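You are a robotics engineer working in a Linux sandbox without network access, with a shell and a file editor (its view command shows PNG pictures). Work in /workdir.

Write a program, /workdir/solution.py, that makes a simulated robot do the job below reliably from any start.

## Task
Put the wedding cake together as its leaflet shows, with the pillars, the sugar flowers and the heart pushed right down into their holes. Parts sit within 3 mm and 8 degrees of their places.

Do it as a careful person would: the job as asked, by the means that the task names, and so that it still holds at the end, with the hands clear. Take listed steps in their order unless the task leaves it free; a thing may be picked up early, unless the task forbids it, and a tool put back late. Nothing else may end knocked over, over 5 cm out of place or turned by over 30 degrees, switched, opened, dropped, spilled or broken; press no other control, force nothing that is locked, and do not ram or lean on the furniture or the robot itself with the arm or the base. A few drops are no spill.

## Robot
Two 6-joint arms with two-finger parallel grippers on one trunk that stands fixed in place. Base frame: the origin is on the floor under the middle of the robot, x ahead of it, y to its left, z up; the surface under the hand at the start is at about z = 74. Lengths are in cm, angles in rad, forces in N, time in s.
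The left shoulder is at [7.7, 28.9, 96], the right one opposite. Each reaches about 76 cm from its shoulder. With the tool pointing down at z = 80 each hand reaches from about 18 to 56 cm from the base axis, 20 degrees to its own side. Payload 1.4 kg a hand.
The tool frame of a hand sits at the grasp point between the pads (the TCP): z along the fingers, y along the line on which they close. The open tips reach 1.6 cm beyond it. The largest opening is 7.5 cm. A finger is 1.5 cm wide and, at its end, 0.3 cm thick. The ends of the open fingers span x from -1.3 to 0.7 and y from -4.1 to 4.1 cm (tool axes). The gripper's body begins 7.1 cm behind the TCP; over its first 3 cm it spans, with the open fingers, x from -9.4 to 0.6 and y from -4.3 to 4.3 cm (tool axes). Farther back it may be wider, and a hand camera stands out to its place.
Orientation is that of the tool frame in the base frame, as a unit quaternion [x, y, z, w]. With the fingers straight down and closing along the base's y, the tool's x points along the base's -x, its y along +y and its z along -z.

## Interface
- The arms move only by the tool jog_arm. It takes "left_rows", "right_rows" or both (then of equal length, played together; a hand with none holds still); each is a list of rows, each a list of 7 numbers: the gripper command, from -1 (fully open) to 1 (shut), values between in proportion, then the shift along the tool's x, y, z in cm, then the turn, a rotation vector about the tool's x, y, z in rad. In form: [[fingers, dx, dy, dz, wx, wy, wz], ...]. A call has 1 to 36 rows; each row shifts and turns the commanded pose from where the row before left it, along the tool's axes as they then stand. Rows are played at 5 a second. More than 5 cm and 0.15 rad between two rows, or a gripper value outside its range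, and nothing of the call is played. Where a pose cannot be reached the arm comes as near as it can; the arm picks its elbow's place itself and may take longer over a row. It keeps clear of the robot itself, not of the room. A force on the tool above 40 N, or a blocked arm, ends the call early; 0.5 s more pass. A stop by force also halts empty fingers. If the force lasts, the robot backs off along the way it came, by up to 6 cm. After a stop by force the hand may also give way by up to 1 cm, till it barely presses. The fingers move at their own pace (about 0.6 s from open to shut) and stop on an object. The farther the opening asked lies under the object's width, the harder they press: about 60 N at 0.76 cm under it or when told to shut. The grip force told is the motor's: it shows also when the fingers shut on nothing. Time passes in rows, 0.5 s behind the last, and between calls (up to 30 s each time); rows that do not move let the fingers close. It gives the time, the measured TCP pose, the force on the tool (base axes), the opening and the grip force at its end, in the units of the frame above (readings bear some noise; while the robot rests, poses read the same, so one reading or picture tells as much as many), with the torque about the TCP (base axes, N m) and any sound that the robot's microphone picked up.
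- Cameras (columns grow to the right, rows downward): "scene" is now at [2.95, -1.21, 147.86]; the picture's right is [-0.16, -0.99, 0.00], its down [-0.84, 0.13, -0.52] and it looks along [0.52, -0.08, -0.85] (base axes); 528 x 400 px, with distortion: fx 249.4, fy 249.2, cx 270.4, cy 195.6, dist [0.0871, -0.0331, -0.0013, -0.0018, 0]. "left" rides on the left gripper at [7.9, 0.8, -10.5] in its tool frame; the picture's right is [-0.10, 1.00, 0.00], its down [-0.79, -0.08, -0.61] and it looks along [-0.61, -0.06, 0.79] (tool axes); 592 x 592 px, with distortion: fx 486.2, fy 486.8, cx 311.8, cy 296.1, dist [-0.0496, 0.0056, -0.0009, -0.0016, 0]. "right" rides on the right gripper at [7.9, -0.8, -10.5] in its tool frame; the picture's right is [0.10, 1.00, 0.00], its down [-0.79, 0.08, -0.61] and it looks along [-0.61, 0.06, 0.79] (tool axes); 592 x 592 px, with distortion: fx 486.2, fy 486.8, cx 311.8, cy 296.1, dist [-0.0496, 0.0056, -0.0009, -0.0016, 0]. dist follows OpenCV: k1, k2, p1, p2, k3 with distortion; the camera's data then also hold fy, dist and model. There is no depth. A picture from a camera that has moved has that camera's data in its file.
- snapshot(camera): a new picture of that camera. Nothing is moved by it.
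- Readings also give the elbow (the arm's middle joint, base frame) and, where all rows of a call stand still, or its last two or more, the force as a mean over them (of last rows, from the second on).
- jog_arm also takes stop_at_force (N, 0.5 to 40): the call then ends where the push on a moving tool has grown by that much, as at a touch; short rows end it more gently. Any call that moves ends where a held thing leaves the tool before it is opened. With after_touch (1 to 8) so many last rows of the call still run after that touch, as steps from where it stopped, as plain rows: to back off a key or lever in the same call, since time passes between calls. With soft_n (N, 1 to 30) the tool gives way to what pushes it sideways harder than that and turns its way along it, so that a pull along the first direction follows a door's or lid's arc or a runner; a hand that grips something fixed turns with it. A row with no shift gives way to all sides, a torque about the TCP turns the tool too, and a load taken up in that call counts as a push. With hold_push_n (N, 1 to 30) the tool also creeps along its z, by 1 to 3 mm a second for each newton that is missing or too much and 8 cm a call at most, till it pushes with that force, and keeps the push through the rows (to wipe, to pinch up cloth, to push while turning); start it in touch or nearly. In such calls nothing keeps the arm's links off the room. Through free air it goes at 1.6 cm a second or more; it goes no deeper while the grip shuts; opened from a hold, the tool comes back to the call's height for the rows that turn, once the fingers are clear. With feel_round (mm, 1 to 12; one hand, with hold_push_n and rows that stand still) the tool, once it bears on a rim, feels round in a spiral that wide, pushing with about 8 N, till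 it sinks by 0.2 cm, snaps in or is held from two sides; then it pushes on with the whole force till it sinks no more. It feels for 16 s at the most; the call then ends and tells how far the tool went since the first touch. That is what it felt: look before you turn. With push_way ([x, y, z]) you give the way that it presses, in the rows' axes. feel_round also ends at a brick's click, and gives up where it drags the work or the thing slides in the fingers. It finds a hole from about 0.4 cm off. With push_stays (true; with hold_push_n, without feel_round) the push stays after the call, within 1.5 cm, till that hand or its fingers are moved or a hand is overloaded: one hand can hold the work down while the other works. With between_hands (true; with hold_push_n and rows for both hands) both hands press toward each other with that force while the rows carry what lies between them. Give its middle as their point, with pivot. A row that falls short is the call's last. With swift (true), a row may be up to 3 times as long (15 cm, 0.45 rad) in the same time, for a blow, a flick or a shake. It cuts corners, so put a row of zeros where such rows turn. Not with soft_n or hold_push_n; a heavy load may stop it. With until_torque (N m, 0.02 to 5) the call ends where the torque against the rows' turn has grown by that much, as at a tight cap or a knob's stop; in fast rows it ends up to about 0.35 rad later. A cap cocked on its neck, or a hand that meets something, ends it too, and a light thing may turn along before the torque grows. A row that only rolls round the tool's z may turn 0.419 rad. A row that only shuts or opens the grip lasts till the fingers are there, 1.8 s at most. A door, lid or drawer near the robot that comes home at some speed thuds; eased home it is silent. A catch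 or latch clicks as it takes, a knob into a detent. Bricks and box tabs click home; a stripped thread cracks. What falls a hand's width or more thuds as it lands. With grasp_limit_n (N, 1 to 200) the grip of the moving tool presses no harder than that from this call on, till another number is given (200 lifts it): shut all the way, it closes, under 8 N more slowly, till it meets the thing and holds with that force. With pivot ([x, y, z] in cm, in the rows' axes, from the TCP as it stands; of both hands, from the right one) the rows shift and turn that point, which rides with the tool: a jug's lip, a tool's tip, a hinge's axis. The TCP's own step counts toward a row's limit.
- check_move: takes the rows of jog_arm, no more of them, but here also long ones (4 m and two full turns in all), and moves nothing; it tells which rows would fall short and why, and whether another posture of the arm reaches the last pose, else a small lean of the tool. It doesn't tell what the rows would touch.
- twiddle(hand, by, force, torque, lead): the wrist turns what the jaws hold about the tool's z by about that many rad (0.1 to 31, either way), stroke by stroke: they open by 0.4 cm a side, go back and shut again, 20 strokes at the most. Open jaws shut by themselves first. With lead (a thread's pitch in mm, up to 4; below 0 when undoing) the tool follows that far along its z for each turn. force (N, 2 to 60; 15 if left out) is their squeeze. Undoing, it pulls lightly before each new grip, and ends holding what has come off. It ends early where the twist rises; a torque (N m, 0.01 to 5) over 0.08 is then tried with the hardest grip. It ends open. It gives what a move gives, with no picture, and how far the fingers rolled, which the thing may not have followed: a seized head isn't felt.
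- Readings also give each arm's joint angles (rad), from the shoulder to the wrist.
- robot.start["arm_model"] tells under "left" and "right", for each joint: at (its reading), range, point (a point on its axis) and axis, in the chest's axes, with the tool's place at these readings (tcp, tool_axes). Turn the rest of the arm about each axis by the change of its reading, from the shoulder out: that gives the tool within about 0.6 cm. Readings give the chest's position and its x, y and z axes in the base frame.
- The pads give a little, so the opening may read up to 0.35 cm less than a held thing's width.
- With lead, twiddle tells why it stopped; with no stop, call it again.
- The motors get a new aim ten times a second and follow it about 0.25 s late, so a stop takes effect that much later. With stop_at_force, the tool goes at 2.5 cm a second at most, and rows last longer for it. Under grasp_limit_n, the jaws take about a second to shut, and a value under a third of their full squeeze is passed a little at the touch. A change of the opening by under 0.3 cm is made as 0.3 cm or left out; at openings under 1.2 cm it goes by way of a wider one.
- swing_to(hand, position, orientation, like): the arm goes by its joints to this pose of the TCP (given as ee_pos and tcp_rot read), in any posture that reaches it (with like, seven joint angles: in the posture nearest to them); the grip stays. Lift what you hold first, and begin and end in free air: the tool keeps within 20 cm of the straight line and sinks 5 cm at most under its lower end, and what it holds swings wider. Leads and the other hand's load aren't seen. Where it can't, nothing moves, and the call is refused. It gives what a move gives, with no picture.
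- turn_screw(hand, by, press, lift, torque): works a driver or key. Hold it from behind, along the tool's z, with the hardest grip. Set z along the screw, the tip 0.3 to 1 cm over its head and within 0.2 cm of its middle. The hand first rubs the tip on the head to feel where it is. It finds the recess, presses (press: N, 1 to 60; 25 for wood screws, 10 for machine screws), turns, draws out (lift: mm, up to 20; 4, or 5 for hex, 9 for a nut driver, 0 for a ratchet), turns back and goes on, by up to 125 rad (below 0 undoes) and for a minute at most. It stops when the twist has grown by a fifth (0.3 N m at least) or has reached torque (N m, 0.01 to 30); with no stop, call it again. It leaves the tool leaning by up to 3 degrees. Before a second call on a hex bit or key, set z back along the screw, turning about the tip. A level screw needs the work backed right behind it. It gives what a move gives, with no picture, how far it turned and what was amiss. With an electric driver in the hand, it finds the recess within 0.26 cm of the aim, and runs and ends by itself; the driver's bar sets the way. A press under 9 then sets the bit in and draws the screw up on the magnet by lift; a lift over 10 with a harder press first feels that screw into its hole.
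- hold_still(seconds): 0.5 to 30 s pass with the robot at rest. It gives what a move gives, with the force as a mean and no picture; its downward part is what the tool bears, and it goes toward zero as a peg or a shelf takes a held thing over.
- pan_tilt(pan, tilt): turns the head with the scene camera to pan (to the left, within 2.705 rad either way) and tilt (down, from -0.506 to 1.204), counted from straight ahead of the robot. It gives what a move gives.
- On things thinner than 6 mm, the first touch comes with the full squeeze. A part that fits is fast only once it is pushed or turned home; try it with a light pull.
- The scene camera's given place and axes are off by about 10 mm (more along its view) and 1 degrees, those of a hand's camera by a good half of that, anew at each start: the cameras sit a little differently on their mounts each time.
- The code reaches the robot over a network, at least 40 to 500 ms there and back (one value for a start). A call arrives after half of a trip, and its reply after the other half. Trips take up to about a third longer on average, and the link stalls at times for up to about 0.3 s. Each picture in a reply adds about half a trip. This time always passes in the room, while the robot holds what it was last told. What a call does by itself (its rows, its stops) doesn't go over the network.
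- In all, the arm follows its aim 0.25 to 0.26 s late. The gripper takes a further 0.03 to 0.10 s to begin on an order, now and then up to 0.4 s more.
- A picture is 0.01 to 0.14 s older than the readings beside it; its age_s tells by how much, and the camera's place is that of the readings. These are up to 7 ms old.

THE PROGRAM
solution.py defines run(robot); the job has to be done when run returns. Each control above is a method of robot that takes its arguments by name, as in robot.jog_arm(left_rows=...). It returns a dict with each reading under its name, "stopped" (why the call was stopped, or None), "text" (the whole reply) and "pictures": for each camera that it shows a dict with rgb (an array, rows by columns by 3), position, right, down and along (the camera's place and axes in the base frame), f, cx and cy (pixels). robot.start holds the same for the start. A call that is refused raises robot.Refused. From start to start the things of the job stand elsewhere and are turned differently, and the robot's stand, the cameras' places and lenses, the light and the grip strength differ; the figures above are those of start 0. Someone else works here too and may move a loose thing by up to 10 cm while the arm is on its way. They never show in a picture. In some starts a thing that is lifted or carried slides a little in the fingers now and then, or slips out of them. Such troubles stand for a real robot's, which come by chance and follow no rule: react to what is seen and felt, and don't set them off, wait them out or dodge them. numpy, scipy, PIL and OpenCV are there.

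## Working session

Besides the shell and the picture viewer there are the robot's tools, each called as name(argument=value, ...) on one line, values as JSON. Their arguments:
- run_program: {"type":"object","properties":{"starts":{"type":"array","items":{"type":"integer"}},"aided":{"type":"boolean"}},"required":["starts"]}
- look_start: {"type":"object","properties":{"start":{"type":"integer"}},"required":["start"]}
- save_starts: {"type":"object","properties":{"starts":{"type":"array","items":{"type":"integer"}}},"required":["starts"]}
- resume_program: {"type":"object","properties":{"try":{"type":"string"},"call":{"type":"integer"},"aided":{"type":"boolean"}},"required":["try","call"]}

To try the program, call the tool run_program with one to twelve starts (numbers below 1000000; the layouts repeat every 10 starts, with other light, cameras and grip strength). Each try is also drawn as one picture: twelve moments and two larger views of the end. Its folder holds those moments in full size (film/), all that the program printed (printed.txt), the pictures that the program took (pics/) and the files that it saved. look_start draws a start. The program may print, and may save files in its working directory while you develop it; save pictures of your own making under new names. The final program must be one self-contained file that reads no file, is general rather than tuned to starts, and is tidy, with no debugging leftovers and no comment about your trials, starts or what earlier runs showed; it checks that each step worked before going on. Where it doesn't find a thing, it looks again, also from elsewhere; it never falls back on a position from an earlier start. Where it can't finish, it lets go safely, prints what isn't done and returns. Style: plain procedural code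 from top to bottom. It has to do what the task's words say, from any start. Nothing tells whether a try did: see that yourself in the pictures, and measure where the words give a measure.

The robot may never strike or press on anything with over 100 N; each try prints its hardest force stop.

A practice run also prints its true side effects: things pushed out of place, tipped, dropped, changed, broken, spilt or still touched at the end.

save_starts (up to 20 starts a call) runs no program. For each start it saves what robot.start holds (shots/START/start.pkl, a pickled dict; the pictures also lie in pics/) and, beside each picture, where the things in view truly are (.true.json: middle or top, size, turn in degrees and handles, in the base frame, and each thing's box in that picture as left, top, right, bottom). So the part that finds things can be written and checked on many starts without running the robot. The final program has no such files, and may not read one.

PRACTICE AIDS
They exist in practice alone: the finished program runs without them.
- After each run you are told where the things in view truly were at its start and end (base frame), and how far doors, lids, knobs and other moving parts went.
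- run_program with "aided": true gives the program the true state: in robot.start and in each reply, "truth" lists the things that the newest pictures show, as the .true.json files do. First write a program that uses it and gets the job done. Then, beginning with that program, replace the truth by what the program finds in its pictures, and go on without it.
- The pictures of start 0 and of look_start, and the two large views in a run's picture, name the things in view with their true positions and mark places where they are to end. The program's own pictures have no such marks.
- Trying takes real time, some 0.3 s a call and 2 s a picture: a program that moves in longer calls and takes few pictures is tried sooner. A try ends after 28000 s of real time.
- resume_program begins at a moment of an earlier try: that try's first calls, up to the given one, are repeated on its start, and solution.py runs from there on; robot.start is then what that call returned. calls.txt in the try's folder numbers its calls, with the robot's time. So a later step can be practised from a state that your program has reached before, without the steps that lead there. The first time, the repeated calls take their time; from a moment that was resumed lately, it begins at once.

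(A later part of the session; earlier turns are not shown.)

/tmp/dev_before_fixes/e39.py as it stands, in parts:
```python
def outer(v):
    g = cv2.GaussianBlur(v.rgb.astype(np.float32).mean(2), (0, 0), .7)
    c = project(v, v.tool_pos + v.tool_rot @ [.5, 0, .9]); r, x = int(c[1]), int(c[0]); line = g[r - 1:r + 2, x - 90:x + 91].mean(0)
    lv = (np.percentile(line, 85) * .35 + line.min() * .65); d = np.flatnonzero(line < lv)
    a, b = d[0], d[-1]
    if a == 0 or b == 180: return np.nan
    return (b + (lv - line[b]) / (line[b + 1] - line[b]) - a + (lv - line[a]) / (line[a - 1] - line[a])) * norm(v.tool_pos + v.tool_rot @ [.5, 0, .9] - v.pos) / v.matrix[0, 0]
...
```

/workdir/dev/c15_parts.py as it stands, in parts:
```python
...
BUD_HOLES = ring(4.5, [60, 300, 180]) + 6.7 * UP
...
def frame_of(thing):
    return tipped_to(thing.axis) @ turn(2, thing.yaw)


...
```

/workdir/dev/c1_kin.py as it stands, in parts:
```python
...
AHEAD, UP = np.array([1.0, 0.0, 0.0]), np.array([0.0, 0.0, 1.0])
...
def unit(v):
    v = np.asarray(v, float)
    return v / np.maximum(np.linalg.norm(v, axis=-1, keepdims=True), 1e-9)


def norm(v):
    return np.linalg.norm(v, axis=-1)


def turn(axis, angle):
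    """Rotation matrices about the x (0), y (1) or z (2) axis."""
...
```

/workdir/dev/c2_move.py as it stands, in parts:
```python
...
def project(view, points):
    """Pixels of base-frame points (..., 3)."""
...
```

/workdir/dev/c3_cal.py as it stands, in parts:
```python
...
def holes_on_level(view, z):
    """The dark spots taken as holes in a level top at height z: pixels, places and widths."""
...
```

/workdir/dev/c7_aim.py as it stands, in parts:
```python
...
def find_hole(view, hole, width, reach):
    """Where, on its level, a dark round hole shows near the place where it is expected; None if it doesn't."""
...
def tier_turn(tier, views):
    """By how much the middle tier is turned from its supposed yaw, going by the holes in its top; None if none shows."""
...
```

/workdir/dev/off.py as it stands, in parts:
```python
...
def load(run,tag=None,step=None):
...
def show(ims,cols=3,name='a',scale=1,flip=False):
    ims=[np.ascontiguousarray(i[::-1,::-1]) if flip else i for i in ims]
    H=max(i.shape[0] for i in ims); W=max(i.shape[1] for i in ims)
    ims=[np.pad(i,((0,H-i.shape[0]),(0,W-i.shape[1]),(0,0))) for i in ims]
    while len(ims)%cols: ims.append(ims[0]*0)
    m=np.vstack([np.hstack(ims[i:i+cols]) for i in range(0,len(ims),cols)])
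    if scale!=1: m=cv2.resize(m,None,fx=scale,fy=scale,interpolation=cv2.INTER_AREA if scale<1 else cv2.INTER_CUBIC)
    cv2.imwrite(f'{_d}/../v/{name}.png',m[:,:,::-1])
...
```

```bash
cd /workdir; for s in 64 66 67 69; do echo "-- $s"; W=100 dev/st 052_start$s 13 'XXX' 900 | grep '^    turn' | head -22 | awk '{printf "%s/%s/%s ", $2,$4,$NF}' ; echo; done; dev/o <<'E'
ims=[]
for s,idx in ((64,(0,1,2,3)),(66,(0,1,2,3)),(67,(2,3,5,6))):
    V=load(f'052_start{s}','yaw',13)
    for i in idx:
        v=V[i]; t=th(v.thing); t.squash=v.squash; im=v.rgb.copy()
        for p in project(v,t.foot+BUD_HOLES@(t.squash@frame_of(t)).T): cv2.circle(im,tuple(np.int32(p)),14,(0,255,0),1)
        frame=frame_of(t); local=Record(**dict(vars(v),pos=(v.pos-t.foot)@frame,rot=frame.T@v.rot))
        _,pl,wd=holes_on_level(local,6.7)
        for p,w in zip(pl,wd):
            if abs(norm(p[:2])-4.5)<1: cv2.drawMarker(im,tuple(np.int32(project(local,p))),(255,0,0) if abs(np.log(w/.6))<.5 else (0,0,255),0,14,2)
        cv2.putText(im,'%d/%d %s'%(s,i,tier_turn(t,[v])),(5,25),0,.8,(255,255,0),2); ims.append(im)
show(ims,4,scale=.55)
E
```

```text
-- 64
2.95/0.81/31.00) 12.17/9.88/29.00) -11.73/-13.74/18.00) 1.99/-0.44/32.00) 0.65/-1.67/31.00) 1.63/-0.20/31.00) -0.25/-0.39/31.00) -0.73/-1.58/30.00) 1.25/-0.98/29.00) -9.38/-11.43/29.00) 0.56/-2.32/36.00) 8.31/6.69/37.00) 1.65/-0.07/32.00) -0.75/-0.97/29.00) 0.19/-1.15/28.00) -0.11/-1.29/28.00) -0.41/-3.00/28.00) -0.83/-3.93/27.00) 0.51/-3.73/26.00) -0.14/-2.33/28.00) -0.08/-2.84/28.00) -0.09/-2.77/28.00) 
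-- 66
-2.60/-2.23/150.00) 32.95/33.13/153.00) -32.52/-31.93/121.00) -1.71/-1.22/153.00) -0.70/-0.44/154.00) 0.05/-0.61/154.00) -0.11/0.46/155.00) 1.36/1.81/155.00) -1.29/-0.96/154.00) 
-- 67
-6.33/-6.03/-92.00) None/0.09/-85.00) 13.43/13.03/-86.00) -4.58/-4.41/-99.00) None/0.41/-94.00) None/-0.21/-95.00) -22.99/-22.98/-96.00) 23.24/23.37/-73.00) -9.43/-9.41/-96.00) 4.13/4.37/-87.00) 2.02/2.00/-91.00) -6.93/-5.23/-91.00) 0.18/-4.77/-91.00) -0.55/-0.57/-86.00) 19.33/17.77/-87.00) None/0.10/-105.00) -17.61/-16.78/-105.00) 9.06/9.19/-87.00) -7.91/0.90/-88.00) -0.52/-0.71/-89.00) 7.35/6.69/-89.00) -0.29/-0.10/-95.00) 
-- 69
5.75/4.93/38.00) 0.97/0.02/32.00) 0.11/0.02/32.00) 0.01/0.03/32.00) 0.20/0.35/32.00) 0.18/0.43/32.00) 
```

View /workdir/v/a.png

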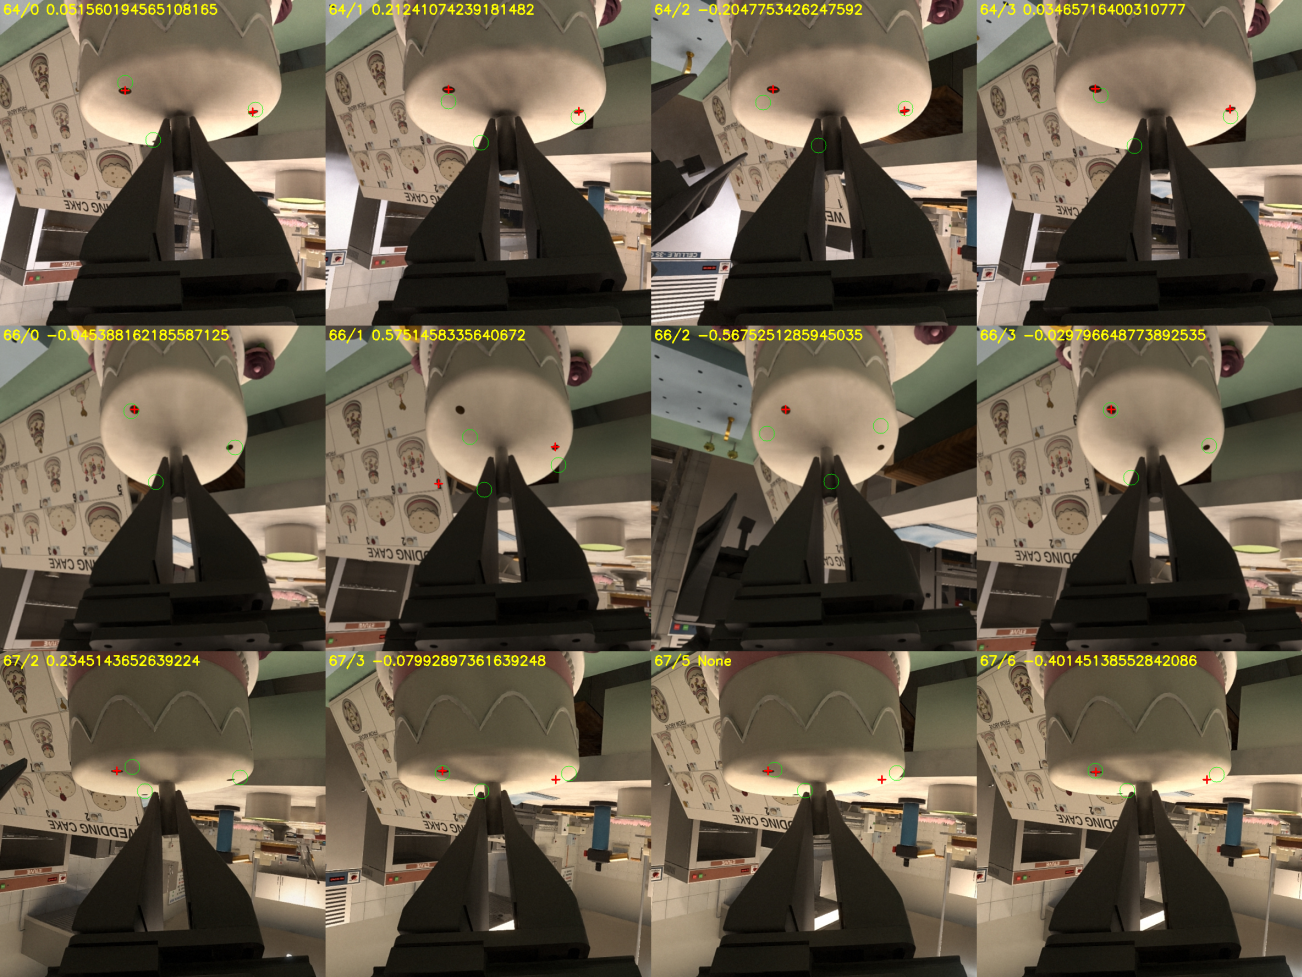

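```bash
cd /workdir; cat > dev/t_yaw.py <<'E'
def held_turn(view, tier, sy=0.1, loss='cauchy'):
    frame = frame_of(tier)
    local = Record(**dict(vars(view), pos=(view.pos - tier.foot) @ frame, rot=frame.T @ view.rot))
    squash = frame.T @ tier.squash @ frame
    seen = [(hole, find_hole(local, squash @ hole, 0.6, 0.9)) for hole in BUD_HOLES]
    seen = [(hole, unit(place - local.pos)) for hole, place in seen if place is not None]
    if not seen: return 0.0, 0
    holes, rays = map(np.array, zip(*seen))
    def misses(x):
        places = x[:3] + holes @ (squash @ turn(2, x[3]) ).T
        off = np.cross(rays, places - local.pos) / 0.08
        return np.append(off / (1 + norm(off)[:, None] ** 2 / 9) ** 0.25, np.append(x[:3] @ frame.T @ view.rot / [0.12, 0.3, 0.3], x[3] / sy))
    return least_squares(misses, np.zeros(4)).x[3], len(seen)
import glob
E0=[];E1=[];E2=[]
for d in sorted(glob.glob('runs/052_start6*'))+sorted(glob.glob('runs/045_start4*')):
    r=d[5:]; row=[]
    try: V=load(r,'yaw',13)
    except Exception as e: continue
    for v in V[:14]:
        T=[t for t in v.truth or [] if t['name']=='middle cake tier']; C=[t for t in v.truth if t['name']=='bottom cake tier']
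        if not T or not hasattr(v,'squash'): continue
        t=th(v.thing); t.squash=v.squash
        wrap=lambda a:(a+60)%120-60
        ty=T[0]['yaw']+90; o=tier_turn(t,[v]) or 0.; n,k=held_turn(v,t)
        e=[wrap(np.degrees(t.yaw+x)-ty) for x in (0,o,n)]; row.append('%.0f/%.0f/%.0f:%d'%(*e,k)); E0.append(e)
    print(r,*row)
print(np.sqrt(np.mean(np.square(E0),0)),np.median(np.abs(E0),0))
E
dev/o < dev/t_yaw.py
```

```text
052_start60 0/-1/1:3 -1/-2/6:3 -3/-0/5:3 0/-0/5:3 0/0/5:3 -0/-0/5:3
052_start61 1/-3/0:3 -3/-3/0:3 -3/-3/-0:3 -3/-3/0:3 -3/-3/0:3
052_start62 2/-2/-0:3 -2/-3/0:3
052_start63 1/-3/-1:3 -3/-2/-1:3 -3/-3/-1:3 -3/-3/-1:3 -1/-4/-1:3 -4/-2/-0:3 -2/-2/-1:3 -2/-2/-1:3
052_start64 -3/-0/-0:3 -1/11/-2:3 10/-2/-1:3 -4/-2/-3:3 -3/-3/-3:3 -3/-1/-3:3 -1/-1/-3:3 -1/-2/-3:3 -1/0/-1:3 -1/-10/-4:3 -9/-8/-2:3 -9/-0/-9:3 -4/-2/-5:3 1/0/-2:3
052_start65 -1/0/-0:3 0/-0/-0:3 -0/-0/-0:3 -0/-0/-0:3 -0/-0/-0:3 -0/-0/-0:3 -0/-0/-0:3 -0/-0/-0:3 0/0/0:3 -0/0/0:3 0/0/0:3 -0/-0/-0:3 -1/-1/-1:3 -0/-0/-0:3
052_start66 0/-2/-0:3 -3/30/-13:2 30/-3/30:0 -3/-4/-2:3 -4/-4/-1:3 -5/-5/-2:3 -4/-5/-2:3 -5/-3/-1:3 -4/-5/-2:3
052_start67 2/-4/1:3 -5/-5/-0:3 -4/9/0:3 9/5/8:3 4/4/7:3 5/5/8:3 6/-17/9:3 -17/6/-5:2 6/-3/8:3 -3/1/0:3 1/3/8:3 3/-4/8:3 -4/-4/0:3 -4/-5/-0:3
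052_start68 -1/0/1:3 0/0/1:3 -0/1/1:3
052_start69 -9/-3/-5:3 -3/-2/-4:3 -2/-2/-4:3 -2/-2/-4:3 -2/-2/-3:3 -2/-2/-4:3
045_start40
045_start41 2/-0/1:3 -1/-1/0:3 -2/-2/-0:3 -0/-2/0:3 -2/-2/-0:3 -2/-2/0:3 -1/-1/-0:3 -1/-1/-0:3
045_start42
045_start43
045_start44
045_start45
045_start46 0/23/-3:3 23/2/8:3 2/5/7:3 5/0/3:3 0/2/3:3 2/2/3:3 3/-5/4:3 -5/0/1:3 0/-0/4:3 -0/1/3:3 0/1/3:3 2/1/4:3 1/1/4:3 -0/-2/-1:3
045_start47
045_start48 -1/-9/-1:3 -9/-2/-1:3 -1/-2/-0:3 -1/-1/0:3 -3/-2/-0:3 -2/-1/0:3 -1/-1/0:3 -3/-3/-9:2 -4/-1/0:3 -2/-2/-0:3 -2/-2/-0:3 -2/-2/-0:3 -1/-1/1:3 -1/-1/1:3
045_start49 -3/1/-1:3 1/1/0:3 0/-0/-1:3 -0/-0/-1:3 -0/-0/-1:3 -2/1/-0:3 1/-0/-1:3 -0/0/-0:3 0/-0/-1:3 -0/-0/-1:3 -0/-0/-1:3 -3/1/-1:3 1/-0/-1:3 0/-0/-1:3
[4.67 4.66 4.19] [1.85 1.61 0.78]
```

```bash
cd /workdir; sed -i 's/for hole in BUD_HOLES\]/for hole in sorted(BUD_HOLES, key=lambda hole: norm(hole - local.pos))[:2]]/' dev/t_yaw.py; cat >> dev/t_yaw.py <<'E'
ims=[]
for s,idx in ((60,(0,3)),(67,(3,9)),(69,(0,3))):
    V=load(f'052_start{s}','yaw',13)
    for i in idx:
        v=V[i]; t=th(v.thing); t.squash=v.squash; im=v.rgb.copy(); frame=frame_of(t); local=Record(**dict(vars(v),pos=(v.pos-t.foot)@frame,rot=frame.T@v.rot)); sq=frame.T@t.squash@frame
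        for h in BUD_HOLES:
            cv2.circle(im,tuple(np.int32(project(local,sq@h))),14,(0,255,0),1); p=find_hole(local,sq@h,.6,.9)
            if p is not None: cv2.drawMarker(im,tuple(np.int32(project(local,p))),(255,0,0),0,8,1)
        cv2.putText(im,'%d/%d'%(s,i),(5,25),0,.8,(255,255,0),2); ims.append(im[:400])
show(ims,3,scale=.75)
E
dev/o < dev/t_yaw.py | grep -v 'start4[0-9]$'
```

```text
052_start60 0/-1/-1:2 -1/-2/-1:2 -3/-0/-0:2 0/-0/0:2 0/0/0:2 -0/-0/-0:2
052_start61 1/-3/-2:2 -3/-3/-2:2 -3/-3/-3:2 -3/-3/-3:2 -3/-3/-3:2
052_start62 2/-2/-2:2 -2/-3/-2:2
052_start63 1/-3/-3:2 -3/-2/-2:2 -3/-3/-2:2 -3/-3/-2:2 -1/-4/-3:2 -4/-2/-1:2 -2/-2/-1:2 -2/-2/-2:2
052_start64 -3/-0/-1:2 -1/11/-3:2 10/-2/-1:2 -4/-2/-2:2 -3/-3/-3:2 -3/-1/-2:2 -1/-1/-1:2 -1/-2/-1:2 -1/0/0:2 -1/-10/-3:2 -9/-8/-2:2 -9/-0/-1:2 -4/-2/-2:2 1/0/-0:2
052_start65 -1/0/1:2 0/-0/1:2 -0/-0/0:2 -0/-0/0:2 -0/-0/0:2 -0/-0/1:2 -0/-0/1:2 -0/-0/1:2 0/0/2:2 -0/0/1:2 0/0/1:2 -0/-0/0:2 -1/-1/-0:2 -0/-0/0:2
052_start66 0/-2/-2:2 -3/30/-8:1 30/-3/30:0 -3/-4/-4:2 -4/-4/-4:2 -5/-5/-4:2 -4/-5/-4:2 -5/-3/-3:2 -4/-5/-5:2
052_start67 2/-4/-2:2 -5/-5/-2:2 -4/9/-1:2 9/5/2:2 4/4/1:2 5/5/2:2 6/-17/-0:2 -17/6/-18:1 6/-3/2:2 -3/1/-1:2 1/3/-0:2 3/-4/-0:2 -4/-4/-1:2 -4/-5/-1:2
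052_start68 -1/0/-0:2 0/0/-0:2 -0/1/-0:2
052_start69 -9/-3/-4:2 -3/-2/-2:2 -2/-2/-2:2 -2/-2/-2:2 -2/-2/-1:2 -2/-2/-1:2
045_start41 2/-0/0:2 -1/-1/-1:2 -2/-2/-1:2 -0/-2/-1:2 -2/-2/-1:2 -2/-2/-1:2 -1/-1/-1:2 -1/-1/-1:2
045_start46 0/23/-6:2 23/2/5:2 2/5/9:2 5/0/-5:2 0/2/-5:2 2/2/-5:2 3/-5/-4:2 -5/0/-4:2 0/-0/-5:2 -0/1/-5:2 0/1/-5:2 2/1/-3:2 1/1/-3:2 -0/-2/-6:2
045_start48 -1/-9/-3:2 -9/-2/-3:2 -1/-2/-2:2 -1/-1/-2:2 -3/-2/-3:2 -2/-1/-2:2 -1/-1/-2:2 -3/-3/-1:1 -4/-1/-2:2 -2/-2/-3:2 -2/-2/-2:2 -2/-2/-2:2 -1/-1/-1:2 -1/-1/-1:2
045_start49 -3/1/0:2 1/1/1:2 0/-0/0:2 -0/-0/-0:2 -0/-0/-0:2 -2/1/1:2 1/-0/0:2 -0/0/1:2 0/-0/0:2 -0/-0/0:2 -0/-0/0:2 -3/1/1:2 1/-0/1:2 0/-0/0:2
[4.67 4.66 3.95] [1.85 1.61 1.5 ]
```

View /workdir/v/a.png

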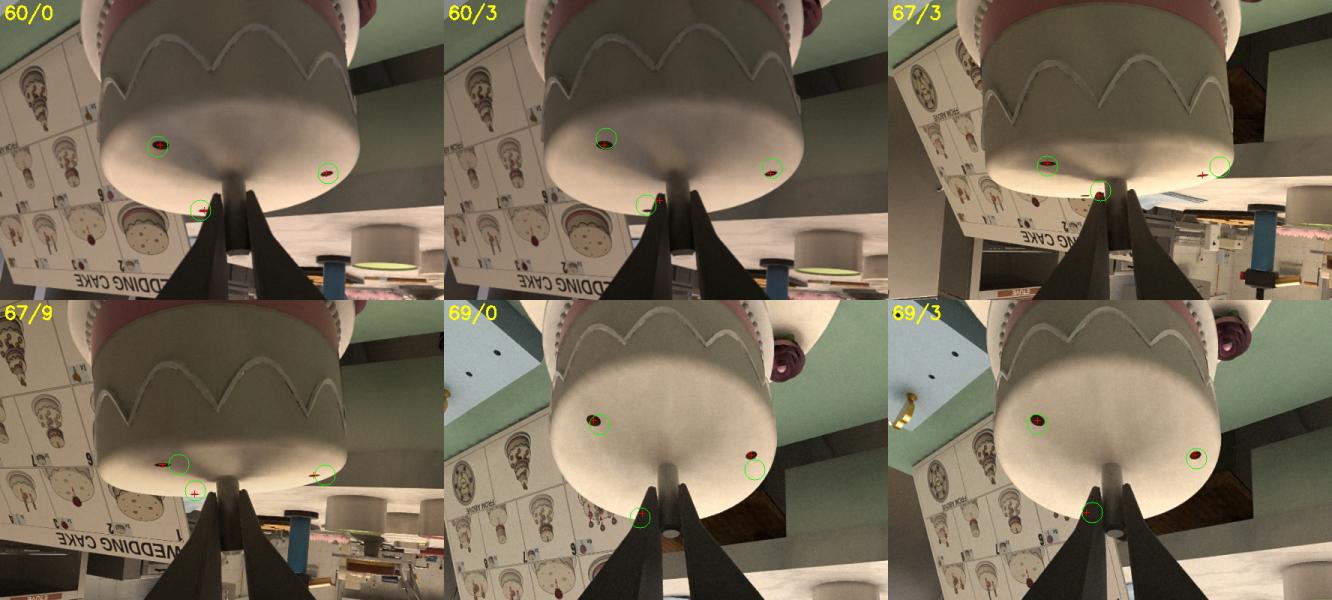

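```bash
cd /workdir; cat > dev/t_yaw.py <<'E'
def held_turn(view, tier, sy=0.1, ss=0.04, sl=0.06, centre=True):
    frame = frame_of(tier)
    local = Record(**dict(vars(view), pos=(view.pos - tier.foot) @ frame, rot=frame.T @ view.rot))
    squash, tool = frame.T @ tier.squash @ frame, frame.T @ view.tool_rot
    aside = ((view.tool_pos - tier.foot) @ frame - 7.9 * UP) @ tool[:, 1] * centre
    seen = [(hole, find_hole(local, squash @ hole + aside * tool[:, 1], 0.6, 1.0)) for hole in sorted(BUD_HOLES, key=lambda hole: norm(hole - local.pos))[:2]]
    seen = [(hole, unit(place - local.pos)) for hole, place in seen if place is not None]
    if not seen: return 0.0, 0, 0
    holes, rays = map(np.array, zip(*seen))
    def misses(x):
        places = (holes - 6.7 * UP) @ turn(2, x[3]).T
        places = tool @ (x[:3] + [0, aside, 0]) + 6.7 * UP + places @ (squash + x[4] * np.outer(tool[:, 1], tool[:, 1])) + np.cross([*x[5:], 0], places)
        off = np.cross(rays, places - local.pos) / 0.04
        return np.append(off / (1 + norm(off)[:, None] ** 2 / 9) ** 0.25, x / [0.3, sl, 0.3, sy, ss, .03, .03])
    x = least_squares(misses, np.zeros(7)).x
    return x[3], len(seen), x[4]
import glob
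E0=[]
for d in sorted(glob.glob('runs/052_start6*'))+sorted(glob.glob('runs/045_start4[1689]')):
    r=d[5:]; row=[]
    V=load(r,'yaw',13)
    for v in V[:10]:
        T=[t for t in v.truth or [] if t['name']=='middle cake tier']
        if not T or not hasattr(v,'squash'): continue
        t=th(v.thing); t.squash=v.squash
        wrap=lambda a:(a+60)%120-60
        ty=T[0]['yaw']+90; a=held_turn(v,t); b=held_turn(v,t,centre=False,sl=.12)
        e=[wrap(np.degrees(t.yaw+x)-ty) for x in (0,a[0],b[0])]; row.append('%.0f/%.0f:%.0f'%(*e[1:],100*a[2])); E0.append(e)
    print(r[-2:],'%.2f'%np.linalg.det(t.squash),*row)
print(np.sqrt(np.mean(np.square(E0),0)),np.median(np.abs(E0),0))
E
dev/o < dev/t_yaw.py
```

```text
60 0.83 -0/-1:-1 -0/2:-0 -0/1:-1 1/1:-1 1/1:-1 1/0:-1
61 0.86 -1/-1:-4 -1/-1:-3 -1/-2:-2 -1/-2:-3 -1/-2:-3
62 0.89 -1/-1:-3 -1/-1:-2
63 0.80 -1/-2:-4 -0/-1:-2 -1/-1:-2 -1/-2:-2 -2/-3:-2 -0/-1:-2 -1/-0:-1 -1/-0:-1
64 0.86 -2/-2:-2 -2/-3:-0 0/1:-1 -1/-2:-0 -1/-3:-0 -1/-3:-1 -0/-1:-1 -1/-1:-1 0/0:-0 -1/-2:-1
65 0.85 -0/0:-4 0/1:0 -0/1:0 -0/0:0 -0/1:-0 0/0:0 0/1:0 -0/1:0 1/2:0 0/1:-1
66 0.75 -1/-1:-5 -6/-7:-0 23/22:-4 -3/-3:-3 -3/-3:-2 -3/-3:-2 -3/-3:-2 -2/-4:-3 -3/-3:-2
67 0.82 0/1:-3 -2/2:-2 -1/3:-3 1/8:-3 -0/7:-3 0/7:-3 1/5:-3 -3/-18:-1 1/8:-3 -0/3:-3
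68 0.88 -1/-0:-2 -0/-1:-2 0/-0:-2
69 0.82 -4/-4:-2 -1/-2:-1 -1/-2:-1 -1/-2:-1 -1/-2:-2 -1/-2:-2
41 0.77 1/0:1 -0/-1:2 -1/-1:2 -0/-1:1 -1/-1:1 -0/-2:1 -0/-1:2 -0/-2:3
46 0.75 -7/-6:4 15/6:8 -2/-0:-10 -3/-2:-9 -4/-3:-9 -4/-2:-9 -1/-2:-10 -2/-2:-9 -3/-2:-9 -3/-2:-9
48 0.75 -2/-2:-3 -2/-3:-3 -1/-2:-3 -1/-3:-3 -2/-4:-4 -1/-2:-4 -1/-2:-4 -1/-2:6 -1/-2:-2 -2/-3:-2
49 0.77 -1/-0:2 0/0:2 -1/-1:3 -1/-1:3 -1/-1:3 -0/-0:3 -1/0:3 -0/-0:2 -1/-0:3 -1/-0:3
[4.95 3.09 3.73] [1.9  0.99 1.61]
```

```bash
cd /workdir; ls runs | sed 's/_start.*//' | uniq -c | tail -9; for f in e36 e37 e38 e39 e40; do echo "## $f"; cat dev/$f.py | cut -c1-220; done
```

```text
      1 044
     10 045
      4 046
     10 047
      3 048
      4 049
      3 050
      6 051
     10 052
## e36
def run(robot):
    w = fresh(robot); seat = w.seats[13]; thing = loose(w, MIDDLE_TIER)[0]; merits = seat_merits(w, seat)
    arm = plan_fetch(w, [thing], merits).arm; thing = inspect(w, arm, thing); plan = plan_fetch(w, [thing], merits); rot = plan.rot; arm = plan.arm
    checkpoint(w, 13)
    gf = lambda: (arm.gap, w.reply[arm.name + '_grip_force'])
    def see():
        v = keep(look(w, arm), 'dent'); t = held(arm) if arm.load else thing; fr = frame_of(t)
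        local = Record(**dict(vars(v), pos=(v.pos - t.foot) @ fr, rot=fr.T @ v.rot))
        _, P, W = holes_on_level(local, 6.7); P = P[(norm(P[:, :2]) < 5.5) & (np.abs(np.log(W / .6)) < .6)]
        return [float(norm(a - b)) for a, b in combinations(P, 2)], dev_truth(w, t)[1:4]
    def wait(t): take_readings(w, w.robot.hold_still(seconds=t)); return gf()
    arm.grip = 1 - 2.6 / 3.75; travel(w, arm, joints_for(arm, grip_point(thing) - rot @ PINCH - 4.5 * rot[:, 2], rot))
    for limits in ((4,), (5,), (6,), (5, 7), (5, 9)):
        slide(w, arm, grip_point(thing) - rot @ PINCH - 2 * rot[:, 2], rot, .25)
        v = look(w, arm); s = hole_shift(v, thing.foot + BUD_HOLES @ frame_of(thing).T, .6, 1.2)
        if s is not None: r = unit(grip_point(thing) - v.pos); thing.foot = thing.foot - (s - r * s[2] / r[2])
        slide(w, arm, grip_point(thing) - rot @ PINCH, rot, .25); miss = nudge(w, arm, PINCH, grip_point(thing), .1, .15, 3)
        say('LIM', limits, 'shift', s, 'miss', miss, see()); r = []
        for l in limits: set_opening(w, arm, 0, l); r += [gf(), wait(1.5)]
        frame = rot.T @ frame_of(thing); pinch = (grip_point(thing) - arm.pos) @ arm.rot * [1, 0, 1]
        arm.load = Record(kind=MIDDLE_TIER, foot=pinch - thing.grip * frame[:, 2], frame=frame, widths=thing.widths); p0, r0 = arm.pos, arm.rot
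        say('  shut', r, see()); arm.weight = 4.; slide(w, arm, p0 + 1.5 * UP, r0, .25); a = see(); say('  lift', gf(), arm.pos[2] - p0[2], a)
        if isinstance(a[1], tuple) and a[1][0][2] > -.7 and arm.gap > .5:
            for k in range(3):
                slide(w, arm, p0 + [-4, 0, 5], rotation(.17 * np.cross(UP, r0[:, 1])) @ r0, .5); wait(8); slide(w, arm, p0 + [0, 0, 3], r0, .5)
            say('  held', gf(), see())
        slide(w, arm, p0 + .1 * UP, r0, .2); thing.foot[:2] = held(arm).foot[:2]; arm.load, arm.weight = None, 0.; set_opening(w, arm, 2.6); wait(2); say('  open', see())
    slide(w, arm, arm.pos - 5 * rot[:, 2], rot, .3); park(w, arm)
    arm = w.arms['right']; arm.grip = 0.
    if abs(w.cake[1] + 5) < 1.5:
        for lean, roll in ((0, 0), (.5, 0), (.7, 0), (.85, 0), (1., 0), (1., .3), (1., -.3), (1.3, 0)):
            R = leaning(HEADINGS, lean, roll); best = None
            for spot in free_spots(w, 3.):
                low = min((np.array([x, y, z]) @ R[0][2]) for x, z in ((-9.4, -7.1), (-.5, 1.6)) for y in (-4.3, 4.3) for y in [y if x < -1 else y / 2.3])
                P = np.tile(spot + (2.5 - low) * UP, (36, 1)); sc = rate(w, arm, P, R, ((0, 0, 3.75), (-1.2, 0, 3.75)))
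                if best is None or sc.max() > best[0]: best = sc.max(), P[0], R[sc.argmax()]
            if best[0] < 0 or not travel(w, arm, joints_for(arm, best[1], best[2])): say('none', lean); continue
            out = []
            for d in (1, 2, 3, 4):
                slide(w, arm, best[1] - d * UP, best[2], .15, True)
                c = [float((arm.pos + arm.rot @ p)[2] - 74) for p in ([-.5, 1.9, 1.6], [-.5, -1.9, 1.6], [-9.4, 4.3, -7.1], [-9.4, -4.3, -7.1])]
                out.append((min(c[:2]), min(c[2:]), float(arm.force[2])))
            say('PALM', lean, roll, best[1][:2], out); slide(w, arm, best[1] + UP, best[2], .3)
## e37
def run(robot):
    w = fresh(robot); seat = w.seats[13]; thing = loose(w, MIDDLE_TIER)[0]; merits = seat_merits(w, seat)
    LL = pickle.load(open('/workdir/dev/layouts.pkl', 'rb')); lay = int(np.argmin([norm(l['cake'][:2] - w.cake[:2]) + norm([f for n, f, a, y in l['things'] if n == 'middle tier'][0] - thing.foot) for l in LL]))
    stop_at = (2, 4, 6, 8, 10, 12, 14, 16, 18, 20)[lay] / 100; limit = 200 if lay % 2 else 7.5
    say('LAYOUT', lay, stop_at, limit)
    for _ in range(4):
        arm = plan_fetch(w, [thing], merits).arm; seen = inspect(w, arm, thing)
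        if not seen: find_again(w, MIDDLE_TIER, middle_of(thing)); thing = loose(w, MIDDLE_TIER)[0]; continue
        thing = seen; plan = plan_fetch(w, [thing], merits); rot = plan.rot; arm = plan.arm; park(w, other_arm(w, arm))
        arm.grip = 1 - 2.6 / 3.75; travel(w, arm, joints_for(arm, grip_point(thing) - rot @ PINCH - 4.5 * rot[:, 2], rot))
        if match(look(w, arm), thing, 1.0)[1] > .25: break
    for back in (2., 0.):
        v = keep(look(w, arm), 'last', thing=dev_thing(thing)); s = tier_shift(v, thing); say('  shift', s, 'match', match(v, thing, 1.)[0])
        if s is not None: thing.foot = thing.foot + s
        slide(w, arm, grip_point(thing) - rot @ PINCH - back * rot[:, 2], rot, .25)
    say('miss', nudge(w, arm, PINCH, grip_point(thing), .1, .15, 3)); checkpoint(w, 13)
    gf = lambda: (arm.gap, w.reply[arm.name + '_grip_force'])
    def see():
        v = keep(look(w, arm), 'dent'); S = dark_spots(v); t = held(arm) if arm.load else thing
        H = t.foot + BUD_HOLES @ frame_of(t).T; H = H[np.argsort(norm(H - v.pos))[:2]]; P = project(v, H)
        got = [S[norm(S[:, :2] - p).argmin(), :2] for p in P] if len(S) else P * 0
        return float(norm(got[0] - got[1]) / norm(P[0] - P[1]))
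    def wait(t): take_readings(w, w.robot.hold_still(seconds=t)); return gf()
    def z(): return [t['centre'][2] for t in DEV.truth if t['name'] == 'middle cake tier'][0]
    s0 = see(); z0 = z(); say('start', s0, z0); goal = grip_point(thing)
    for c in (1.1, 1.0, .93, .86, .8, .74, .68, .62, .56, .5, .42, .34):
        set_opening(w, arm, c, limit); r = [gf(), wait(.5), wait(.5), wait(2)]; s1 = see(); out = []
        if r[-1][1] > 3.2:
            frame = rot.T @ frame_of(thing); pinch = (goal - arm.pos) @ arm.rot * [1, 0, 1]; p0 = arm.pos
            arm.load = Record(kind=MIDDLE_TIER, foot=pinch - thing.grip * frame[:, 2], frame=frame, widths=thing.widths); arm.weight = 4.
            slide(w, arm, p0 + 1.3 * UP, rot, .25); see(); out = ['up', gf(), z() - z0 - (arm.pos - p0)[2]]; wait(6); out += ['later', 100 * (1 - see() / s0), gf(), z() - z0 - (arm.pos - p0)[2]]
            slide(w, arm, arm.pos - (z() - z0 - .1) * UP, rot, .15); arm.load, arm.weight = None, 0.
        set_opening(w, arm, 2.2, 200)
        if out: nudge(w, arm, PINCH, goal, .15, .15, 3)
        wait(3); dent = 1 - see() / s0
        say('C', c, r, 's', 100 * (1 - s1 / s0), out, 'dent', 100 * dent)
        if dent > stop_at: break
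    set_opening(w, arm, 2.8, 200); slide(w, arm, arm.pos - 5 * rot[:, 2], rot, .3); park(w, arm)
## e38
def to_dowel(w):
    thing = loose(w, MIDDLE_TIER)[0]; merits = seat_merits(w, w.seats[13])
    for _ in range(4):
        arm = plan_fetch(w, [thing], merits).arm; seen = inspect(w, arm, thing)
        if not seen: find_again(w, MIDDLE_TIER, middle_of(thing)); thing = loose(w, MIDDLE_TIER)[0]; continue
        thing = seen; plan = plan_fetch(w, [thing], merits); rot = plan.rot; arm = plan.arm; park(w, other_arm(w, arm))
        arm.grip = 1 - 2.6 / 3.75; travel(w, arm, joints_for(arm, grip_point(thing) - rot @ PINCH - 4.5 * rot[:, 2], rot))
        if match(look(w, arm), thing, 1.0)[1] > .25: break
    for back in (2., 0.):
        s = tier_shift(look(w, arm), thing)
        if s is not None: thing.foot = thing.foot + s
        slide(w, arm, grip_point(thing) - rot @ PINCH - back * rot[:, 2], rot, .25)
    nudge(w, arm, PINCH, grip_point(thing), .1, .15, 3)
    return arm, thing, rot
def spacing(w, arm, t):
    v = look(w, arm); H = t.foot + BUD_HOLES @ frame_of(t).T; H = H[np.argsort(norm(H - v.pos))[:2]]
    got = [find_hole(v, h, .6, 1.2) for h in H]
    return np.nan if any(g is None for g in got) else float(norm(got[0] - got[1]) / 7.794)
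def run(robot):
    w = restart(robot, '047', 13); arm, thing, rot = to_dowel(w)
    gf = lambda: '%.2f/%.1f' % (arm.gap, w.reply[arm.name + '_grip_force'])
    def wait(t): take_readings(w, w.robot.hold_still(seconds=t)); return gf()
    def order(c, limit=200): take_readings(w, w.robot.jog_arm(**{arm.name + '_rows': [[1 - c / 3.75, 0, 0, 0, 0, 0, 0]]}, grasp_limit_n=limit)); return gf()
    s0 = spacing(w, arm, thing); dent = 0
    for c in (.97, .95, .93, .91, .89, .89, .87, .87, .85, .85, .82, .79, .76):
        r = [order(c + .34), wait(1), '|', order(c), wait(.5), wait(.5), wait(2)]; s1 = spacing(w, arm, thing)
        order(2.4); wait(2); dent = 1 - spacing(w, arm, thing) / s0
        say('C', c, *r, 's', 100 * (1 - s1 / s0), 'dent', 100 * dent)
        if dent > .2: break
    arm.grip = 1 - 2.8 / 3.75; slide(w, arm, arm.pos - 5 * rot[:, 2], rot, .3)
## e39
def outer(v):
    g = cv2.GaussianBlur(v.rgb.astype(np.float32).mean(2), (0, 0), .7)
    c = project(v, v.tool_pos + v.tool_rot @ [.5, 0, .9]); r, x = int(c[1]), int(c[0]); line = g[r - 1:r + 2, x - 90:x + 91].mean(0)
    lv = (np.percentile(line, 85) * .35 + line.min() * .65); d = np.flatnonzero(line < lv)
    a, b = d[0], d[-1]
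    if a == 0 or b == 180: return np.nan
    return (b + (lv - line[b]) / (line[b + 1] - line[b]) - a + (lv - line[a]) / (line[a - 1] - line[a])) * norm(v.tool_pos + v.tool_rot @ [.5, 0, .9] - v.pos) / v.matrix[0, 0]
def run(robot):
    w = restart(robot, '047', 13); arm, thing, rot = to_dowel(w); sg = [1]
    gf = lambda: '%.2f/%.1f' % (arm.gap, w.reply[arm.name + '_grip_force'])
    def wait(t): take_readings(w, w.robot.hold_still(seconds=t)); return gf()
    def order(c, limit=200):
        sg[0] *= -1; take_readings(w, w.robot.jog_arm(**{arm.name + '_rows': [[1 - c / 3.75, .06 * sg[0], 0, 0, 0, 0, 0]]}, grasp_limit_n=limit)); return gf()
    H = thing.foot + BUD_HOLES @ frame_of(thing).T; H = H[np.argsort(norm(H - arm.pos - arm.rot @ arm.cam_pos))[:2]]
    def sp(v):
        got = [find_hole(v, h, .6, 1.3) for h in H]
        return np.nan if any(g is None for g in got) else float(norm(got[0] - got[1]))
    order(1.5); wait(1); v = look(w, arm); off = outer(v) - arm.gap; s0 = sp(v); dent = 0
    for a, c, L in ((3.0, 0, 5), (2.9, 0, 5), (2.8, 0, 5), (1.6, .9, 200), (2.9, 0, 10), (1.6, .85, 200), (1.6, .7, 200)):
        order(a); wait(2); t0 = w.reply['time_s']; c = c and c - 1.2 * dent
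        r = order(c, L); t1 = w.reply['time_s']; V = [look(w, arm) for _ in range(16)]; r2 = wait(.5); t2 = w.reply['time_s']
        say('T', a, c, L, 'first', t1 - t0, r, 'last', t2 - t0, r2, wait(2)); say('  gap', np.array([outer(v) - off for v in V])); say('  s  ', ' '.join('%3.0f' % (100 - 100 * sp(v) / s0) for v in V))
        order(2.4); wait(2); d = 1 - sp(look(w, arm)) / s0; say('  dent', 100 * d); dent = d if d == d else dent
    arm.grip = 1 - 2.8 / 3.75; slide(w, arm, arm.pos - 5 * rot[:, 2], rot, .3)
## e40
def run(robot):
    w = restart(robot, '047', 13); arm, thing, rot = to_dowel(w)
    gf = lambda: '%.2f/%.1f' % (arm.gap, w.reply[arm.name + '_grip_force'])
    def wait(t): take_readings(w, w.robot.hold_still(seconds=t)); return gf()
    def order(c, limit=200): take_readings(w, w.robot.jog_arm(**{arm.name + '_rows': [[1 - c / 3.75, 0, 0, 0, 0, 0, 0]]}, grasp_limit_n=limit)); return gf()
    s0 = spacing(w, arm, thing); rnd = np.random.default_rng(int(abs(w.cake[1]) * 1000))
    for i in range(21):
        a, L = 1.5 + .05 * (i * 8 % 21), (1, 2, 3)[i % 3] if i < 18 else 4
        order(a); wait(1.); g = arm.gap; t0 = w.reply['time_s']
        r = [order(0, L), '%.1f' % (w.reply['time_s'] - t0), wait(.5), wait(.5), wait(.5), wait(3)]
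        order(2.6); wait(2); dent = 1 - spacing(w, arm, thing) / s0
        say('L', L, g, *r, 'dent %.0f' % (100 * dent))
        if not dent < .08: break
    arm.grip = 1 - 2.8 / 3.75; slide(w, arm, arm.pos - 5 * rot[:, 2], rot, .3)
```

```bash
cd /workdir; for d in runs/049_*; do echo "-- $d"; grep '^C' $d/log.txt | cut -c1-120; done; for d in runs/050_*; do echo "-- $d"; grep -E '^T|^  gap|^  s |dent' $d/log.txt | cut -c1-130 | tail -17; done | head -40
```

```text
-- runs/049_start51
C 0.97 1.33/0.2 1.33/0.0 | 1.01/15.1 0.97/49.6 0.98/0.6 1.00/1.1 s 11.25 dent 8.51
C 0.95 1.30/0.0 1.30/0.2 | 1.18/4.6 0.94/1.3 0.94/1.7 0.94/0.9 s 14.69 dent 10.53
C 0.93 1.24/0.1 1.24/0.0 | 0.98/5.6 0.95/4.1 0.94/2.8 0.92/2.0 s 15.75 dent 10.54
C 0.91 1.22/0.1 1.22/0.1 | 0.95/6.0 0.91/4.0 0.89/3.6 0.89/2.6 s 17.06 dent 10.53
C 0.89 1.19/0.2 1.19/0.1 | 0.86/52.7 0.90/0.6 0.91/1.6 0.91/1.7 s 16.37 dent 12.02
C 0.89 1.21/0.0 1.21/0.0 | 0.94/6.8 0.90/4.0 0.88/3.5 0.86/3.0 s 18.14 dent 12.01
C 0.87 1.18/0.0 1.18/0.0 | 0.70/45.4 0.86/1.8 0.86/2.3 0.86/1.9 s 18.35 dent 13.70
C 0.87 1.18/0.0 1.18/0.1 | 0.94/3.7 0.90/2.0 0.89/1.8 0.88/1.7 s 17.68 dent 13.59
C 0.85 1.18/0.1 1.18/0.0 | 0.90/7.5 0.85/5.2 0.83/3.8 0.82/3.5 s 19.83 dent 13.60
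C 0.85 1.22/0.1 1.22/0.2 | 0.92/4.6 0.90/3.0 0.89/1.9 0.88/1.6 s 17.75 dent 13.73
C 0.82 1.18/0.0 1.18/0.0 | 0.88/7.1 0.84/4.8 0.82/4.3 0.82/3.2 s 20.06 dent 13.59
C 0.79 1.12/0.0 1.12/0.0 | 0.82/31.4 0.85/4.2 0.83/3.8 0.82/3.0 s 19.92 dent 13.66
C 0.76 1.12/0.0 1.12/0.0 | 0.78/27.4 0.85/5.9 0.82/4.3 0.80/4.3 s nan dent 13.61
-- runs/049_start54
C 0.97 1.37/0.0 1.37/0.1 | 1.12/10.8 1.04/5.7 1.01/4.7 1.01/4.5 s 13.26 dent -0.04
C 0.95 1.30/0.6 1.30/0.0 | 1.01/36.3 1.01/3.7 1.01/3.2 1.01/3.5 s 12.70 dent 0.46
C 0.93 1.22/0.0 1.22/0.0 | 1.04/17.4 1.04/2.7 1.26/0.1 0.97/1.0 s 17.26 dent 13.25
C 0.91 1.26/0.1 1.26/0.1 | 0.97/4.1 0.97/2.2 0.94/1.7 0.94/1.4 s 17.82 dent 12.76
C 0.89 1.22/0.1 1.22/0.1 | 1.01/5.5 0.94/3.1 0.94/2.0 0.94/1.8 s 19.03 dent 12.75
C 0.89 1.22/0.1 1.22/0.0 | 0.97/6.4 0.94/4.0 0.90/3.1 0.90/2.7 s 20.68 dent 12.94
C 0.87 1.19/0.0 1.19/0.0 | 0.94/7.0 0.90/3.8 0.86/4.0 0.86/3.6 s 23.14 dent 13.17
C 0.87 1.15/0.4 1.15/0.3 | 0.97/5.2 0.94/3.5 0.68/45.5 0.83/1.7 s 24.89 dent 18.34
C 0.85 1.22/0.1 1.22/0.1 | 0.90/0.5 0.86/2.1 0.86/2.3 0.86/2.1 s nan dent 18.16
C 0.85 1.15/0.1 1.15/0.1 | 0.86/0.5 0.90/1.2 0.90/1.6 0.90/1.2 s nan dent 18.21
C 0.82 1.19/0.1 1.19/0.0 | 0.90/5.2 0.86/3.4 0.83/2.8 0.83/2.7 s nan dent 18.28
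C 0.79 1.15/0.4 1.15/0.5 | 0.86/31.7 0.86/3.3 0.83/2.8 0.83/2.0 s nan dent 17.86
C 0.76 1.15/0.7 1.15/0.6 | 0.86/8.5 0.79/6.0 0.79/4.8 0.79/4.5 s nan dent nan
-- runs/049_start55
C 0.97 1.32/0.0 1.32/0.1 | 1.29/0.1 1.01/3.1 1.01/3.1 1.01/2.2 s 10.95 dent 3.64
C 0.95 1.31/0.0 1.31/0.1 | 0.98/21.5 0.97/0.1 0.97/0.6 0.97/0.1 s 16.25 dent 16.38
C 0.93 1.27/0.1 1.27/0.0 | 0.93/0.0 0.93/0.0 0.93/0.1 0.93/0.0 s 16.22 dent 16.31
C 0.91 1.23/0.1 1.23/0.0 | 0.90/1.9 0.89/1.3 0.89/1.1 0.89/1.4 s 18.96 dent 16.25
C 0.89 1.19/0.0 1.19/0.0 | 0.93/0.1 0.93/0.1 0.93/0.1 0.93/0.1 s 16.27 dent 16.26
C 0.89 1.24/0.1 1.24/0.0 | 0.92/1.8 0.90/1.4 0.90/0.8 0.89/1.1 s 18.54 dent 16.23
C 0.87 1.19/0.1 1.19/0.1 | 0.89/6.1 0.84/3.4 0.82/2.8 0.82/2.3 s 10.22 dent 16.23
C 0.87 1.23/0.1 1.23/0.1 | 0.91/3.1 0.89/1.8 0.88/1.5 0.88/1.1 s 19.20 dent 16.30
C 0.85 1.18/0.0 1.18/0.1 | 0.87/6.6 0.82/4.0 0.82/3.4 0.82/3.3 s 11.19 dent 16.30
C 0.85 1.22/0.0 1.22/0.0 | 0.91/3.8 0.87/2.3 0.87/1.9 0.86/1.6 s 20.13 dent 16.15
C 0.82 1.16/0.1 1.16/0.1 | 0.86/7.4 0.81/5.0 0.80/3.9 0.80/4.7 s 12.38 dent 16.17
C 0.79 1.10/0.1 1.10/0.0 | 0.85/8.2 0.80/5.3 0.79/5.5 0.79/5.0 s 13.03 dent 16.14
C 0.76 1.09/0.0 1.09/0.0 | 0.88/8.1 0.82/4.2 0.81/4.0 0.81/3.8 s 11.70 dent 16.10
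-- runs/049_start59
C 0.97 1.36/0.0 1.36/0.0 | 1.07/8.9 1.01/4.9 0.99/4.8 0.99/3.9 s 12.62 dent 0.17
C 0.95 1.30/0.0 1.30/0.0 | 1.04/19.7 1.30/0.0 0.83/57.3 1.02/0.0 s 22.78 dent 22.78
-- runs/050_start52
  dent 1.01
T 1.60 0.89 200 first 1.00 1.06/12.1 last 4.70 0.94/6.2 0.94/6.4
  gap [1.04 1.04 1.02 1.00 .99 .98 .97 .97 .96 .96 .95 .95 .95 .95 .95 .95]
  s    10  11  12  13  14  14  14  15  15  15  15  15  16  16  16  16
  dent 0.91
T 2.90 0 10 first 2.60 1.00/6.0 last 6.20 0.93/7.6 0.93/8.1
  gap [.98 .98 .98 .98 .97 .96 .95 .94 .94 .93 .93 .93 .92 .92 .92 .92]
  s    13  13  14  14  14  15  15  15  16  16  16  16  16  16  17  17
  dent 0.90
T 1.60 0.84 200 first 0.80 1.06/20.9 last 4.40 0.85/0.1 0.85/0.1
  gap [1.04 1.01 .98 .96 .90 .88 .86 .86 .84 .78 .74 .69 .66 .62 .60 .57]
  s    11  13  14  16  18  18  19  19  21 nan nan nan nan nan nan nan
  dent nan
T 1.60 0.69 200 first 1.70 0.69/2.3 last 5.40 0.68/2.0 0.68/1.5
  gap [.67 .67 .67 .67 .67 .67 .67 .67 .67 .67 .67 .67 .67 .67 .67 .67]
  s   nan nan nan nan nan nan nan nan nan nan nan nan nan nan nan nan
  dent nan
-- runs/050_start54
  dent 0.50
T 1.60 0.89 200 first 0.90 1.08/18.8 last 7.30 0.94/7.9 0.94/7.0
  gap [1.03 .99 .93 .94 .93 .94 .93 .93 .93 .93 .93 .93 .93 .93 .93 .93]
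  s    11  15  17  17  17  17  17  17  17  17  17  17  17  17  17  17
  dent 0.34
T 2.90 0 10 first 2.10 1.12/18.5 last 8.40 0.97/6.7 0.97/7.2
  gap [1.06 1.01 .95 .95 .94 .95 .94 .94 .94 .94 .94 .95 .94 .94 .95 .94]
  s    10  15  16  16  16  16  16  16  16  16  16  16  16  16  16  16
  dent 0.49
T 1.60 0.84 200 first 1.30 1.01/15.4 last 7.90 0.86/28.1 0.97/3.8
  gap [.98 .94 .91 .81 1.24 .97 .87 .82 1.24 .95 .85 .79 1.23 .90 .80 .93]
  s    15  17  21  26  14  17  23  24  14  19  24  26  16  21  25  17
  dent 6.95
T 1.60 0.62 200 first 1.10 0.94/24.8 last 7.60 0.79/19.3 0.79/18.3
  gap [.88 .82 .79 .79 .78 .78 .78 .78 .78 .78 .78 .78 .79 .78 .78 .78]
  s    22  25  26  26  26  27  27  27  27  27  27  27  27  27  27  27
  dent 7.39
-- runs/050_start59
  dent 2.38
T 1.60 0.87 200 first 0.90 1.06/23.5 last 5.90 0.90/0.0 0.90/0.1
  gap [1.02 .97 .93 .90 .88 .77 .71 .64 .60 .55 1.56 .89 .88 .88 .89 .88]
```

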